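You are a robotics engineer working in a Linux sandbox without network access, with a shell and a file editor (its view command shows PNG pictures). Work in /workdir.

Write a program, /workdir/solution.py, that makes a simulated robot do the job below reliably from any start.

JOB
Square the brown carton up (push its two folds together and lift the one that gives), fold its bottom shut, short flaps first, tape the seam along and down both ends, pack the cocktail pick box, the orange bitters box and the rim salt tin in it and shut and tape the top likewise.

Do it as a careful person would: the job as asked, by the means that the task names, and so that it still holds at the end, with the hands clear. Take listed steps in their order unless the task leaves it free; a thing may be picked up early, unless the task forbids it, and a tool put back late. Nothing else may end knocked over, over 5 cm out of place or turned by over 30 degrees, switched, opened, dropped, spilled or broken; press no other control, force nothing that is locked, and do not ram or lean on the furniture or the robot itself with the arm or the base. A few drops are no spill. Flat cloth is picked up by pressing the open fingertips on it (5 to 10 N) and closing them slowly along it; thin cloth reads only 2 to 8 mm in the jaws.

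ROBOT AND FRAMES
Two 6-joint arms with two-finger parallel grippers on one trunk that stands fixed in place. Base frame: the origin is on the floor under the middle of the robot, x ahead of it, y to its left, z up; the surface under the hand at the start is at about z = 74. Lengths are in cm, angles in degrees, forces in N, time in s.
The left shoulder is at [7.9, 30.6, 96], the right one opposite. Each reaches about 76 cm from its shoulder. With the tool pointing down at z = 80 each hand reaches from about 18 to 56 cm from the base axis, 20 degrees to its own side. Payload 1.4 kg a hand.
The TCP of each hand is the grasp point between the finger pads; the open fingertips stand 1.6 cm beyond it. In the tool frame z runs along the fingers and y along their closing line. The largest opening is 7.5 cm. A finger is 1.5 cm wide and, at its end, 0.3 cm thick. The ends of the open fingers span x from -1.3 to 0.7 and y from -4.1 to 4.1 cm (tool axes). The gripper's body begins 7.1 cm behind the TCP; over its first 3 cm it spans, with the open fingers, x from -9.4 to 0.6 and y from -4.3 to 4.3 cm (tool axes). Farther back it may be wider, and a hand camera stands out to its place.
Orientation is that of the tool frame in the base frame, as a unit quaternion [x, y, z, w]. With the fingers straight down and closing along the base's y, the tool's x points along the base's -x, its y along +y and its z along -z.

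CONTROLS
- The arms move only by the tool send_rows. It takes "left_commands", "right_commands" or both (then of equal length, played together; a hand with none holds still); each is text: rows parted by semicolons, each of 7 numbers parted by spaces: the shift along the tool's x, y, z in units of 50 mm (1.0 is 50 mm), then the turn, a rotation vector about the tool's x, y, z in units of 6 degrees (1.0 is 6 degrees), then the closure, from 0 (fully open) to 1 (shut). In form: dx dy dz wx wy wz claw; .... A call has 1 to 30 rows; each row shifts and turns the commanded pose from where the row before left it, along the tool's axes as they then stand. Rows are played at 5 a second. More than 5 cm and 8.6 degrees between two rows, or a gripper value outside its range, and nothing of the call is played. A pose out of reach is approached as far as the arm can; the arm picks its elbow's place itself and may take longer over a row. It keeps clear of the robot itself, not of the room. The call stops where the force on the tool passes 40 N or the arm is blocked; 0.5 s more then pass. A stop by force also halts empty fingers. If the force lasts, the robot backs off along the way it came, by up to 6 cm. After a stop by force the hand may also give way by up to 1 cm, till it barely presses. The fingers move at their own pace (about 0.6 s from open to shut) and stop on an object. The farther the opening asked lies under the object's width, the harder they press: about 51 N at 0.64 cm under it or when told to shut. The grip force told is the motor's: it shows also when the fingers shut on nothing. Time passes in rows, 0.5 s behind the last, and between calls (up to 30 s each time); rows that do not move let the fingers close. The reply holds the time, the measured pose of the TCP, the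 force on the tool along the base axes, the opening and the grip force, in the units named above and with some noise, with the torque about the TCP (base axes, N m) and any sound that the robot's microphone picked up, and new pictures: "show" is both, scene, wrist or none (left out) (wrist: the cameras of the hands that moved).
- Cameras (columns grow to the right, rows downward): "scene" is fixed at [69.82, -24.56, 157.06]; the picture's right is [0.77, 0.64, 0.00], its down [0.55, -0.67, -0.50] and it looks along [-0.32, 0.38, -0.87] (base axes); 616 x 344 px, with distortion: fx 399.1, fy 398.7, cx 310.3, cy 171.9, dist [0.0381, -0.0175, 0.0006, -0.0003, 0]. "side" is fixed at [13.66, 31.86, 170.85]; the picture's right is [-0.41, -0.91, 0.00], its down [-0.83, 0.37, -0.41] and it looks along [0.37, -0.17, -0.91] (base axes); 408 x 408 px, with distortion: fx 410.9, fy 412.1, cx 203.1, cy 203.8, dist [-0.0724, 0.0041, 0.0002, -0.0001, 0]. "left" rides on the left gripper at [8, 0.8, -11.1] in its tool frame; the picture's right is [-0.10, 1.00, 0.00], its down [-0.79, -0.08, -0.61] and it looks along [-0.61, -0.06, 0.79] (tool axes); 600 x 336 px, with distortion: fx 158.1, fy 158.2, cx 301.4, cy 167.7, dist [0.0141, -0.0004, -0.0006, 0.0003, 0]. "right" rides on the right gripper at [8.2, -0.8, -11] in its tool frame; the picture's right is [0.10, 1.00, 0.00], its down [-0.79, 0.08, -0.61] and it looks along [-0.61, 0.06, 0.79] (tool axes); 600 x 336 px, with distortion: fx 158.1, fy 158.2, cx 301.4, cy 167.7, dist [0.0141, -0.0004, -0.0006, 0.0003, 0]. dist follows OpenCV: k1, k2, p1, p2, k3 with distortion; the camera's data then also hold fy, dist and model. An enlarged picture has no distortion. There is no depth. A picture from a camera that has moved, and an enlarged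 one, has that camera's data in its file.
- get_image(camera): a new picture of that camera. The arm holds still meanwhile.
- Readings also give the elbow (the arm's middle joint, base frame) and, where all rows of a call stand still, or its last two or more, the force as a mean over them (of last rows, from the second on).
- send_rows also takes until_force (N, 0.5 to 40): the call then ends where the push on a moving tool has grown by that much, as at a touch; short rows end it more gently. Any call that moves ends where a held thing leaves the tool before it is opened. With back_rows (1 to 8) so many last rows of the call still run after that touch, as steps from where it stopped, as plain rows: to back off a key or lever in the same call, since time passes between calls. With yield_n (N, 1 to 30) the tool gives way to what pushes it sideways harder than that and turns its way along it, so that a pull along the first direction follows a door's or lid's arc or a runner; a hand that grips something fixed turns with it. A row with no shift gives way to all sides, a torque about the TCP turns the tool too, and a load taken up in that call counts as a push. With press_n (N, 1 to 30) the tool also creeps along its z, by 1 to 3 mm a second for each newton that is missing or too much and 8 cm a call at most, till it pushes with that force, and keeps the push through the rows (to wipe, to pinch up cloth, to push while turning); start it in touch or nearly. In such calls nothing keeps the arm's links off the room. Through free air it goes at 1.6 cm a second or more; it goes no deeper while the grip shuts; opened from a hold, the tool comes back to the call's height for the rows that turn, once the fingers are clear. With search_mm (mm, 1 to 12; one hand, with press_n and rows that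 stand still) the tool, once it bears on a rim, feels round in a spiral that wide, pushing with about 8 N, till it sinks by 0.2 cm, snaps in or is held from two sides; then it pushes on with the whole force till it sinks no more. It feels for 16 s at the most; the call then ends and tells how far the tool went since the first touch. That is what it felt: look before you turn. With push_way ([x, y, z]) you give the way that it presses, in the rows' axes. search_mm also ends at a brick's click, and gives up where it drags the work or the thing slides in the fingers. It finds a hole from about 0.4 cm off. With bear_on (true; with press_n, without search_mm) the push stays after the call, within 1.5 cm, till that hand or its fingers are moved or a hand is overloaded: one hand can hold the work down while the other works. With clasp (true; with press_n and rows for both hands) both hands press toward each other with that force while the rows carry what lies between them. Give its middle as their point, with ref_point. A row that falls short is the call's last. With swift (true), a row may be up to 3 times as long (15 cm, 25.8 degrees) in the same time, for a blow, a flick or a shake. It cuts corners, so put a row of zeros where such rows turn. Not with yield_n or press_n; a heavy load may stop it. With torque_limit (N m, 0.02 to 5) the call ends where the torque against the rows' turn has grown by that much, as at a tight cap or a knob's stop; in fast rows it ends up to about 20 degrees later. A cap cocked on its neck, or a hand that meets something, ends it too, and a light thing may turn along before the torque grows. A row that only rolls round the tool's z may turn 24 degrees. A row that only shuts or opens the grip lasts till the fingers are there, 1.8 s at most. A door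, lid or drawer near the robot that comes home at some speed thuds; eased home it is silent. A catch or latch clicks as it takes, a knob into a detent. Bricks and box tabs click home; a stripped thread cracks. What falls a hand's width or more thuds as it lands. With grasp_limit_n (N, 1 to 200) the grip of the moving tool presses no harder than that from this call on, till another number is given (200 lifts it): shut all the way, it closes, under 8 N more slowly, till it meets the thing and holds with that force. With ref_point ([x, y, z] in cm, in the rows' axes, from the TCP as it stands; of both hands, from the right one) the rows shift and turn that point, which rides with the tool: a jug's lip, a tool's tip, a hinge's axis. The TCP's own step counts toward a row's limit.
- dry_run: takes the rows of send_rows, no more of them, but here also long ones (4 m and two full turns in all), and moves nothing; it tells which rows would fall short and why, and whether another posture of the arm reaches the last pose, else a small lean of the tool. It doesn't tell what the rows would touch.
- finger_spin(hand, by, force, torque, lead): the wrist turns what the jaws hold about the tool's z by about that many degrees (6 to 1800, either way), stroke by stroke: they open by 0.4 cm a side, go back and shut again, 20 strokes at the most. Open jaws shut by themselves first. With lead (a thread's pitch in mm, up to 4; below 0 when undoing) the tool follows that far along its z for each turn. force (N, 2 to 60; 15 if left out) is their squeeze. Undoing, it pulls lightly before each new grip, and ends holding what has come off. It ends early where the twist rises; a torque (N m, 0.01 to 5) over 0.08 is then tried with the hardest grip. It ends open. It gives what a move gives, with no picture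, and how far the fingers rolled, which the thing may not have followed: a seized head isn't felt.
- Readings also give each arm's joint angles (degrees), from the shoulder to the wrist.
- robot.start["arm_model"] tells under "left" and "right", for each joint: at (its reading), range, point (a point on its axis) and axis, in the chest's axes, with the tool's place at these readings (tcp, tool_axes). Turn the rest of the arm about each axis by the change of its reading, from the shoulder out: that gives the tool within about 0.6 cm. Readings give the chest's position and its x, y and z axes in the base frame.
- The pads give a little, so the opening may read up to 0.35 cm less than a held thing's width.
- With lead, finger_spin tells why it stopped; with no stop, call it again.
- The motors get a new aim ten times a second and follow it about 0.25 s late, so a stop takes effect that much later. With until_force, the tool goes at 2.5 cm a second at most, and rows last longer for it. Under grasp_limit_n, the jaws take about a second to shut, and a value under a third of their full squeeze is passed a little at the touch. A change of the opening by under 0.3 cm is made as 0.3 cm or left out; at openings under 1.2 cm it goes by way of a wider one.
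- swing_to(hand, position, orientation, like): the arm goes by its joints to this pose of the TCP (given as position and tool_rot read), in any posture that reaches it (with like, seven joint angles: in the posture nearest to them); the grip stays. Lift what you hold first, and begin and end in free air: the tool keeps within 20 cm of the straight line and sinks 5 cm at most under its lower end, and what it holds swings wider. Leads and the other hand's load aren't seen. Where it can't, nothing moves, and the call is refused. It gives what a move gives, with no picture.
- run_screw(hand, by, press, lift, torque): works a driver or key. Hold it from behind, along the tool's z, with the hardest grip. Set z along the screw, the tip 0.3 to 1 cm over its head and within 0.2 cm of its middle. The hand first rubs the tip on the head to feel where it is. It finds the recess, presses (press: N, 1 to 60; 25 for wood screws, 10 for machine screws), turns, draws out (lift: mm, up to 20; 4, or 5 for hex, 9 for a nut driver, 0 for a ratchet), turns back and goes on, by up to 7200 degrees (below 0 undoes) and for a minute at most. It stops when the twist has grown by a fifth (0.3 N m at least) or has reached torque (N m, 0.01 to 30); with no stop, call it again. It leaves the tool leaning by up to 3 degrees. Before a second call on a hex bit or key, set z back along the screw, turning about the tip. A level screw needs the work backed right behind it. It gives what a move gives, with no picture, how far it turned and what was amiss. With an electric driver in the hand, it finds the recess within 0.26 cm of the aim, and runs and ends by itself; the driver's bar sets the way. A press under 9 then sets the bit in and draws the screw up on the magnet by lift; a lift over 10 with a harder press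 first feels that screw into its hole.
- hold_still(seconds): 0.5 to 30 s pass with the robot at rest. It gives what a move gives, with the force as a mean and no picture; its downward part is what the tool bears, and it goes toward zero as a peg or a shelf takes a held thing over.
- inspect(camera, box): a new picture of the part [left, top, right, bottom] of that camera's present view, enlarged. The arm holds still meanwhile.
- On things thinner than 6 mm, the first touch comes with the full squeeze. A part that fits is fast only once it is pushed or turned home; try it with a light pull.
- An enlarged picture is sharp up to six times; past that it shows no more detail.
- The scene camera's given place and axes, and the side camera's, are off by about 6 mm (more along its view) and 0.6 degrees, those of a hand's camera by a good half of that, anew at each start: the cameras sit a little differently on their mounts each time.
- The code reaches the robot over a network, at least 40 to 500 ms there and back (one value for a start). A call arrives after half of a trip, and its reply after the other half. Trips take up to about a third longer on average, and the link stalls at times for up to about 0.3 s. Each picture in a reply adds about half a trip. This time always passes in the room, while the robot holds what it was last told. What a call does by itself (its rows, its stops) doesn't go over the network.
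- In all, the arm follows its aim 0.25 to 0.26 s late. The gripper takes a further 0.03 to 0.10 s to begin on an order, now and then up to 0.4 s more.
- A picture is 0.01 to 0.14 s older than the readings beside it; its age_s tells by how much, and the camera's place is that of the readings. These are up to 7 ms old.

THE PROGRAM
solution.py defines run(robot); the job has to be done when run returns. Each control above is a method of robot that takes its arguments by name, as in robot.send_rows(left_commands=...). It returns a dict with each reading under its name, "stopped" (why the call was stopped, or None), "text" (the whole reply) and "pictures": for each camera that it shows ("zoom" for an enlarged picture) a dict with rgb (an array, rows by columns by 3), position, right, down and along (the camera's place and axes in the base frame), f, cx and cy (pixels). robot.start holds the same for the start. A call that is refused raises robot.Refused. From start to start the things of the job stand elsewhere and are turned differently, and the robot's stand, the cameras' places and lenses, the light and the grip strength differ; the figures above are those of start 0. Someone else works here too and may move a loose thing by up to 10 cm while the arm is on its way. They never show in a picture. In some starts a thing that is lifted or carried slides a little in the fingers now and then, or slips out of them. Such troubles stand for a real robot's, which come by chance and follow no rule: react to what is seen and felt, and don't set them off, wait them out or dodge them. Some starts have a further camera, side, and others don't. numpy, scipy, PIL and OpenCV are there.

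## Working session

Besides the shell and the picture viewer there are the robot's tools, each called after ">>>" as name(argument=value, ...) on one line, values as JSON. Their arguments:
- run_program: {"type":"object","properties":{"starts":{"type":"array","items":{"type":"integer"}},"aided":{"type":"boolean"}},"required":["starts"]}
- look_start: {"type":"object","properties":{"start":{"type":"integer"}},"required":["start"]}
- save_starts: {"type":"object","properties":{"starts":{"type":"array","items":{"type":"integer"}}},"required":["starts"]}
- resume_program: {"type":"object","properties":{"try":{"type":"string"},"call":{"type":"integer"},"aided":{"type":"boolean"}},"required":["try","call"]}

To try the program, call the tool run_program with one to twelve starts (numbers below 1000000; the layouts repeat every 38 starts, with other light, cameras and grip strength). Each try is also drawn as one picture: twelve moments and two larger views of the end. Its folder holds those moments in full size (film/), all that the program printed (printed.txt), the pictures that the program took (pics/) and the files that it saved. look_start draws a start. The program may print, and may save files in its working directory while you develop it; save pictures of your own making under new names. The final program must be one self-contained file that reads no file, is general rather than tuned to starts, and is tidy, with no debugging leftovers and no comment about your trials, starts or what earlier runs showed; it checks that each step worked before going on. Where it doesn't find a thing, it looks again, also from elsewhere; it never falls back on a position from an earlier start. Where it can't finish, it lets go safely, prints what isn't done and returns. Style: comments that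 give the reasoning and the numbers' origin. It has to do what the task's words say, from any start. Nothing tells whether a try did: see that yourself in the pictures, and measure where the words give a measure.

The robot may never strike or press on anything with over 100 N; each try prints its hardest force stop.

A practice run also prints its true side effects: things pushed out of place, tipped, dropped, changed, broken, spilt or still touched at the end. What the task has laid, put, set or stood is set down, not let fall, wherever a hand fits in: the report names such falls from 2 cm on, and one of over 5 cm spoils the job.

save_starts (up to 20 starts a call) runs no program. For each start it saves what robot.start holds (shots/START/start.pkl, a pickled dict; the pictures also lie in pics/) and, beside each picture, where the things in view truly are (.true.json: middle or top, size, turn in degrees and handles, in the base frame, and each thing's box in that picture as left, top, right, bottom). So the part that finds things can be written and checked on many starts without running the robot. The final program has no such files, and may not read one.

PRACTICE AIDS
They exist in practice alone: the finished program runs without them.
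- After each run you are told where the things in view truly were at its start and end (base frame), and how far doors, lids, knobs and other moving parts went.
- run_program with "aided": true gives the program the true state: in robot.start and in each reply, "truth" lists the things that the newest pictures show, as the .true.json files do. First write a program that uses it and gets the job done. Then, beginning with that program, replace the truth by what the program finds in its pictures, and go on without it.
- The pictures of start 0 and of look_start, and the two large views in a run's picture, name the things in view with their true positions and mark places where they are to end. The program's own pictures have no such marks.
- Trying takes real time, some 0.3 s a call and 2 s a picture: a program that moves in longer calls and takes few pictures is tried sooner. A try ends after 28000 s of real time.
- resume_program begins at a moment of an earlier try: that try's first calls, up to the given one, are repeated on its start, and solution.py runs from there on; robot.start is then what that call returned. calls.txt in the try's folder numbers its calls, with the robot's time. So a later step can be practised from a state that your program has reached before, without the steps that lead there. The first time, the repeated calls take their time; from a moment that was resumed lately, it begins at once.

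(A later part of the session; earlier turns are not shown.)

```bash
cd /workdir; wc -l src/*.py
```

```text
   130 src/a_geometry.py
   124 src/b_arms.py
   158 src/c_things.py
   224 src/d_seeing.py
    76 src/e_paths.py
   127 src/f_rig.py
   249 src/g_bench.py
   226 src/h_survey.py
   258 src/i_carton.py
   173 src/j_square.py
   156 src/k_fold.py
   174 src/l_handle.py
   143 src/m_tape.py
    86 src/n_pack.py
    42 src/z_job.py
  2346 total
```

```bash
cd /workdir; cat src/f_rig.py src/g_bench.py
```

```text
# ---------------------------------------------------------------- the robot

class Blocked(Trouble):
    """A move was cut short."""


class Rig:
    """The robot, commanded by true postures and by the forces that its hands are to exert."""

    def __init__(self, robot):
        self.robot, self.reply, self.heard = robot, robot.start, ""
        self.arms = {hand: Arm(hand, FAULTS) for hand in HANDS}
        self.seats = {camera: np.zeros(6) for camera in ("scene", "side") if camera in robot.start["pictures"]}
        self.width = {hand: WIDE for hand in HANDS}
        self.command, self.aim, self.borne = {}, {}, {hand: [] for hand in HANDS}
        self.take_up()
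        self.doubtful = set()

    def read(self, hand):
        """The motors' angles."""
        turn = Rotation.from_quat(self.reply[hand + "_tool_rot"]).as_matrix()
        return Arm(hand).joints(pose(self.reply[hand + "_position"], turn))

    def posture(self, hand):
        return self.read(hand) + self.arms[hand].misreading(self.read(hand))

    def tool(self, hand):
        return self.arms[hand].tool(self.posture(hand))

    def opening(self, hand):
        return self.reply[hand + "_width"]

    def upward_force(self, hand):
        return self.reply[hand + "_ft_force"][2]

    def take_up(self, hands=HANDS):
        """After a stop, the robot's commanded pose is where the hand is."""
        for hand in hands:
            self.command[hand], self.aim[hand] = self.read(hand), self.posture(hand)

    def mend_command(self, hand):
        """A hand that rests off its aim in free air shows that a stop has left its command elsewhere."""
        miss = inv(self.arms[hand].tool(self.aim[hand])) @ self.tool(hand)
        if norm(place(miss)) < .4 and norm(rotvec(miss)) < 3:
            self.doubtful.discard(hand)
        if hand in self.doubtful:
            note('mend', hand, place(miss), rotvec(miss))
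            self.command[hand] = self.command[hand] + self.posture(hand) - self.aim[hand]
            self.move({hand: [self.aim[hand]]})

    def recalibrate(self, faults, seats):
        self.arms, self.seats = {hand: Arm(hand, faults[hand]) for hand in HANDS}, seats
        self.aim = {hand: self.posture(hand) for hand in HANDS}

    def view(self, camera, reply=None):
        picture = (reply or self.robot.get_image(camera=camera))["pictures"][camera]
        stance = {hand: (self.read(hand), self.opening(hand)) for hand in HANDS}
        return View(camera, picture, stance).settle(self.arms, self.seats)

    def move(self, paths, speed=8., loads=None, widths=None, rest=1, **options):
        """Take the hands through their postures in step, at up to speed cm/s, then rest for some rows.

        loads gives a hand's (point on the tool, force) pairs, and widths its opening; forces and
        openings may differ from posture to posture. The soft joints are led by what they will give.
        """
        orders = {}
        for hand, q in paths.items():
            arm, q = self.arms[hand], np.array(q)
            torques = arm.torques(q, [(6, *load) for load in (loads or {}).get(hand, []) + self.borne[hand]])
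            motors = np.clip(q - arm.misreading(q) + torques * (SOFTNESS + arm.flex), LOW + 1, HIGH - 1)
            order = np.column_stack([motors, np.zeros(len(q)) + (widths or {}).get(hand, self.width[hand])])
            orders[hand] = np.vstack([order] + rest * [order[-1]])
        self.drive(orders, speed, options)
        self.aim.update({hand: np.array(q[-1]) for hand, q in paths.items()})

    def drive(self, orders, speed, options):
        """Play tables of the motors' angles and the jaws' opening."""
        orders = paced({hand: np.vstack([[*self.command[hand], self.width[hand]], order]) for hand, order in orders.items()}, speed)
        for hand, order in orders.items():
            self.command[hand], self.width[hand] = order[-1, :6], order[-1, 6]
        for done in range(0, max(map(len, orders.values())) - 1, 30):
            text = {hand + "_commands": ";".join(" ".join(f"{v:.6f}" for v in row) for row in rows_of(hand, order[done:done + 31]))
                    for hand, order in orders.items()}
            if reason := self.send(**text, **options):
                self.take_up(orders)
                if "left the tool" in reason and not any(self.borne[hand] for hand in orders if f"{hand} hand" in reason):
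                    # Card that merely slides between the fingers counts as lost, too.
                    done += int(re.search(r"\d+|$", reason)[0] or 1)
                    self.drive({hand: order[done:] for hand, order in orders.items()}, speed, options)
                    return
                self.doubtful.update(orders)
                raise Blocked(reason)

    def send(self, **arguments):
        """Returns why the call was cut short, if it was."""
        try:
            self.reply = self.robot.send_rows(**arguments)
        except self.robot.Refused as refusal:
            return str(refusal)
        self.heard += str(self.reply.get("heard", ""))
        return " ".join(str(value) for key, value in self.reply.items() if value and (key == "stopped" or "out of reach" in key))


def rows_of(hand, order):
    tools = Arm(hand).tool(order[:, :6])
    steps = inv(tools[:-1]) @ tools[1:]
    return np.column_stack([place(steps) / 5, rotvec(steps) / 6, np.clip(1 - order[1:, 6] / WIDE, 0, 1)])


def paced(orders, speed):
    """The orders, cut into rows of a fifth of a second at that speed, none longer than the robot allows (5 cm, 8.6 degrees)."""
    effort = 0
    for hand, order in orders.items():
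        # A degree at the shoulder moves the hand by about 0.6 cm, one at the wrist by about 0.3 cm.
        swing = norm(np.diff(order, axis=0) * (.6, .6, .45, .35, .35, .3, 0))
        effort = np.maximum(effort, np.maximum(swing, 5 * norm(rows_of(hand, order)[:, :3])))
    counts = np.ceil(effort * 5 / speed + 1e-6)
    times = np.concatenate([[0]] + [k + np.arange(1, n + 1) / n for k, n in enumerate(counts)])
    while True:
        cut = {hand: np.column_stack([np.interp(times, range(len(order)), column) for column in order.T]) for hand, order in orders.items()}
        rows = np.array([rows_of(*item) for item in cut.items()])
        long = np.flatnonzero(((norm(rows[..., :3]) > .98) | (norm(rows[..., 3:6]) > 1.4)).any(0))
        if not len(long):
            return cut
        times = np.insert(times, long + 1, (times[long] + times[long + 1]) / 2)


# ---------------------------------------------------------------- the workbench

# Drawn back over their shoulders, the arms hide little of the table.
PARKED = vec(-8, -25, 112, 62, 0, 0)
# The room that a ball likes to have: little at a fingertip, whose place is known best.
ROOM = np.concatenate([np.full((PART_OF < 4).sum(), 2.), np.clip(.3 + .1 * norm(HAND[:, :3] - TIP), 0, 1.5)])
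GUARDED = RADII + .7 * (PART_OF < 5)  # the robot stops its links well short of the other arm's
STEPS = np.s_
ENOUGH = .2  # the least share of the room and the leeway it likes with which a move is made
FAIR = .45  # with this share, no better place for the work is looked for


def aligned_to(x, z):
    """The turn that takes a tool's x and z to these directions."""
    return pose(r=np.column_stack([x, np.cross(z, x), z]))


DOWN = aligned_to(-EX, -EZ)


def any_way(tilts):
    """Turns of the tool, with its axis so far from straight down."""
    toward, tilt, roll = choices(range(0, 360, 30), tilts, range(0, 360, 30))
    return rz(toward) @ ry(tilt) @ rz(roll) @ DOWN


def table_of(steps):
    """A list over steps of poses over options, as one table [option, step]."""
    return np.stack(np.broadcast_arrays(*steps), -3).reshape(-1, len(steps), 4, 4)


class Stroke:
    """The ways in which a hand might do its part of a step, in the frame of the thing it works on.

    tools[option, step] are the hand's poses, and for each step there is the thing's model, the
    jaws' opening and the force that the point touch exerts. So many balls of each finger as
    touching says may meet the thing and the table. liking ranks options that all have room.
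    grasps numbers the options by how the hand holds the thing, and lines by the line in which it
    pushes, which two hands must share. With slack, the hand may come that much nearer.
    """

    def __init__(self, tools, scenes, widths=0., forces=(0, 0, 0), touch=TIP, touching=2, liking=0., cargo=NOTHING,
                 grasps=0, lines=0, slack=0.):
        options, steps = tools.shape[:2]
        self.widths, self.forces = np.zeros(steps) + widths, np.zeros((steps, 3)) + forces
        self.scenes, self.touch, self.cargo, self.slack = scenes, touch, cargo, slack
        self.shy = np.ones(len(RADII) + len(cargo), bool)
        self.shy[len(RADII):] = False
        for finger in (6, 7):
            self.shy[np.flatnonzero(PART_OF == finger)[:touching]] = False
        mine = np.flatnonzero(PART_OF >= 4)
        merit = np.ones(options)
        for step in np.random.default_rng(0).permutation(steps):
            left = merit > ENOUGH
            room = gaps(at(tools[left, step], hand_balls(self.widths[step])), scenes[step]) - HAND[:, 3] + slack
            through = room.min(1) < -.8  # more than the balls stand out from the real finger
            merit[left] = np.minimum(merit[left], (room / ROOM[mine])[:, self.shy[mine]].min(1)) * ~through
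        keep = merit > ENOUGH
        self.tools, self.merit, self.liking = tools[keep], merit[keep], (np.zeros(options) + liking)[keep]
        self.grasps, self.lines = (np.zeros(options, int) + grasps)[keep], (np.zeros(options) + lines)[keep]


class Plan:
    """One option of a stroke, for one arm, with the thing in the given frame (or frames, step by step)."""

    def __init__(self, hand, stroke, option, frames, merit, balls):
        self.hand, self.stroke, self.tools, self.merit = hand, stroke, stroke.tools[option], merit
        self.frames, self.grasp, self.line = np.broadcast_to(frames, self.tools.shape), stroke.grasps[option], stroke.lines[option]
        self.liking, self.balls, self.radii = stroke.liking[option], balls, np.append(GUARDED, stroke.cargo[:, 3])
        self.extra_force = np.zeros(3)

    def forces(self):
        return (self.frames[:, :3, :3] @ self.stroke.forces[..., None])[..., 0] + self.extra_force


def liked(result):
    merit, plans = result
    return merit + sum(plan.liking for plan in plans)


def best_pair(plans, others):
    """The best two plans, for different hands, that can be played together, and their merit."""
    if len(plans) > len(others):
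        merit, pair = best_pair(others, plans)
        return merit, pair[::-1]
    best = -1, -1, ()
    if plans:
        balls = np.array([other.balls for other in others], np.float32)
        merits, likings, lines = np.array([(other.merit, other.liking, other.line) for other in others]).T
        for plan in plans:
            hopeful = np.flatnonzero((np.minimum(plan.merit, merits) + plan.liking + likings > best[0] + .02) & (lines == plan.line))
            if len(hopeful):
                apart = gap_between(plan.balls, plan.radii, balls[hopeful], others[0].radii).min(1)
                merit = np.minimum(np.minimum(plan.merit, merits[hopeful]), (apart - 1) / 2.5)
                score = np.where(merit > ENOUGH, merit + plan.liking + likings[hopeful], -1)
                if score.max() > best[0]:
                    best = score.max(), merit[score.argmax()], (plan, others[hopeful[score.argmax()]])
    return best[1:]


class Bench:
    """What stands where, and how the hands move among it."""

    def __init__(self, rig):
        self.rig, self.random = rig, np.random.default_rng(0)
        self.poses, self.models, self.walls, self.off_table = {}, dict(MODELS), [], []
        self.cargo, self.held, self.packed = {hand: NOTHING for hand in HANDS}, {}, {}
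        self.folds, self.side, self.homes = dict(opening=2, upper=OPEN, lower=OPEN), 1, {}

    def solids(self, *left_out):
        return [part for name, t in self.poses.items() if name not in left_out for part in moved(t, self.models[name])]

    def body(self, hand):
        return Body(self.rig.arms[hand], self.rig.opening(hand), self.cargo[hand])

    def plans(self, hand, stroke, frames, things=(CARTON,), most=120):
        """The stroke's options that the arm can follow, best first. The things are those it works with."""
        arm = self.rig.arms[hand]
        frames = np.broadcast_to(frames, stroke.tools.shape[1:])
        some = np.unique(np.linspace(0, len(frames) - 1, 6).round().astype(int))
        options = np.arange(len(stroke.tools))
        for step in some[[0, -1]]:
            options = options[arm.leeway(arm.joints(frames[step] @ stroke.tools[options, step])) > 8 * ENOUGH]
        q = arm.joints(frames @ stroke.tools[options])
        merit = np.minimum(stroke.merit[options], arm.leeway(q).min(1) / 8)
        merit[(np.abs(np.diff(q, axis=1)) > 40).any((1, 2))] = 0
        picks = np.argsort(-merit - stroke.liking[options] - .3 * (options * .618 % 1))  # mixed, so as not to be all alike
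        picks = picks[merit[picks] > ENOUGH][:most]
        if not len(picks):
            return []
        q, options = q[picks], options[picks]
        body = Body(arm, stroke.widths[some], stroke.cargo)
        balls = body.balls(q[:, some])
        room = gaps(balls, self.solids(*things) + self.walls + CEILING)
        room[..., stroke.shy] = np.minimum(room, balls[..., 2] - TABLE)[..., stroke.shy]
        for i in {0, len(some) // 2, len(some) - 1}:
            thing, links = moved(frames[some[i]], stroke.scenes[some[i]]), body.part < 4
            slack = 3 * stroke.slack  # the links' balls are coarser than the hand's
            room[:, i, links] = np.minimum(room[:, i, links], gaps(balls[:, i, links], thing) + slack)
        room = (room - body.radii) / np.append(ROOM, np.ones(len(stroke.cargo)))
        merit = np.minimum.reduce([merit[picks], room[..., body.part > 0].min((1, 2)), own_gap(body, balls).min(1) / 2.5])
        if stroke.forces.any():  # the robot judges the postures that it is told, not those that it takes
            led = q + arm.torques(q, [(6, stroke.touch, (frames[:, :3, :3] @ stroke.forces[..., None])[..., 0])]) * (SOFTNESS + arm.flex)
            told = own_gap(Body(arm), Body(arm).balls(led[:, norm(stroke.forces).argmax()]))
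            merit = np.minimum.reduce([merit, (arm.leeway(led).min(1) + 3) / 8, told / 2])
        return [Plan(hand, stroke, options[i], frames, merit[i], balls[i])
                for i in np.argsort(-merit - stroke.liking[options]) if merit[i] > ENOUGH]

    def room(self, hand):
        """The function that tells how much room the arm has in a posture."""
        body, other = self.body(hand), self.body(OTHER[hand])
        there, solids = other.balls(self.rig.aim[OTHER[hand]]), self.solids() + self.walls + TABLE_TOP + CEILING

        def room(q):
            balls = body.balls(q)
            return np.minimum.reduce([(gaps(balls, solids) - body.radii)[..., body.part > 0].min(-1), own_gap(body, balls) + 1,
                                      gap_between(balls, body.radii, there, other.radii)])
        return room

    def go(self, hand, goal, speed=22., wanted=3.):
        if np.abs(goal - self.rig.aim[hand]).max() < .05:
            return
        path = route(self.rig.aim[hand], goal, self.room(hand), wanted, self.random)
        if path is None:
            raise Trouble(f"the {hand} arm finds no free way")
        self.rig.move({hand: np.repeat(path[1:], 2, 0)}, speed)  # a row's pause at each bend
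        self.rig.mend_command(hand)

    def grip(self, widths, **options):
        widths = {hand: width for hand, width in widths.items() if abs(width - self.rig.width[hand]) > .01}
        if widths:
            self.rig.move({hand: [self.rig.aim[hand]] for hand in widths}, widths=widths, rest=4, **options)

    def postures(self, plan):
        return self.rig.arms[plan.hand].joints(plan.frames @ plan.tools)

    def lag(self, plan, step):
        """The way from the hand's working point to where the plan has it at that step."""
        return at(plan.frames[step] @ plan.tools[step], plan.stroke.touch) - at(self.rig.tool(plan.hand), plan.stroke.touch)

    def stand_by(self, hand, plan=None):
        """Draw the arm back, out of the plan's way, with its camera toward the carton as far as may be."""
        toward = angle(*(place(self.poses[CARTON]) - MOUNT[hand])[1::-1])
        lean, turn = choices((0, 25, 45), np.arange(0, 130, 10) * (1 if hand == LEFT else -1))
        q = PARKED + np.outer(toward - PARKED[0] + turn, (1, 0, 0, 0, 0, 0)) + np.outer(lean, (0, 1, -.5, 0, 0, 0))
        q = q[self.rig.arms[hand].leeway(q) > 5]
        body, room = self.body(hand), self.room(hand)(q)
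        if plan:
            room = np.minimum(room, gap_between(body.balls(q)[:, None], body.radii, plan.balls, plan.radii).min(1) / 2)
        self.go(hand, q[np.minimum(room, 3.5).argmax()])

    def draw_back(self):
        for hand in 2 * HANDS:  # either may be in the other's way
            with contextlib.suppress(Trouble):
                self.stand_by(hand)

    def back_out(self, hands):
        """Withdraw the hands along their fingers; together, or one would shove what is between them."""
        paths = {}
        for hand in hands:
            arm, body = self.rig.arms[hand], self.body(hand)
            q = arm.joints(self.rig.tool(hand) @ shift(0, 0, -np.arange(9.)))
            free = np.cumprod((arm.leeway(q[1:]) > 0) & (own_gap(body, body.balls(q[1:])) > 0))
            paths[hand] = q[np.cumsum(free)]
        with contextlib.suppress(Blocked):
            self.grip({hand: 5 for hand in hands if hand not in self.held and .2 < self.rig.width[hand] < 5})
            self.rig.move(paths, 5)

    @contextlib.contextmanager
    def attempt(self, plans):
        """For moves whose outcome is looked at afterward: if one is cut short, the hands draw back."""
        try:
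            yield
        except Blocked as reason:
            note('BLOCKED', reason, ctruth())
            self.back_out([plan.hand for plan in plans])
            self.draw_back()

    def clear_way(self, plan):
        other = self.body(OTHER[plan.hand])
        if gap_between(plan.balls, plan.radii, other.balls(self.rig.aim[other.arm.hand]), other.radii).min() < 5:
            self.stand_by(other.arm.hand, plan)

    def ready(self, *plans):
        """Bring the hands to the beginnings of their plans, and an idle hand out of the way."""
        self.grip({plan.hand: plan.stroke.widths[0] for plan in plans if plan.stroke.widths[0] < self.rig.width[plan.hand]})
        self.clear_way(plans[0])
        for plan in plans:
            self.go(plan.hand, self.postures(plan)[0])
        self.grip({plan.hand: plan.stroke.widths[0] for plan in plans})

    def play(self, plans, part=STEPS[1:], speed=5., **options):
        """Play that part of the plans' steps."""
        self.rig.move({plan.hand: self.postures(plan)[part] for plan in plans}, speed,
                      {plan.hand: [(plan.stroke.touch, plan.forces()[part])] for plan in plans},
                      {plan.hand: plan.stroke.widths[part] for plan in plans}, **options)

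    def follow(self, plans, part):
        """Play the steps one by one against an unknown resistance. The wrists give 1 cm to about 2.5 N."""
        plans = [copy.copy(plan) for plan in plans]
        for step in np.arange(len(plans[0].tools))[part]:
            self.play(plans, [step], rest=0)
            note('follow', step, *[vec(norm(self.lag(plan, step)), norm(plan.extra_force)) for plan in plans], ctruth())
            for plan in plans:
                plan.extra_force = plan.extra_force + 2 * self.lag(plan, step)
                if norm(plan.extra_force) > 14:
                    raise Blocked(f"the {plan.hand} hand is held back")
```

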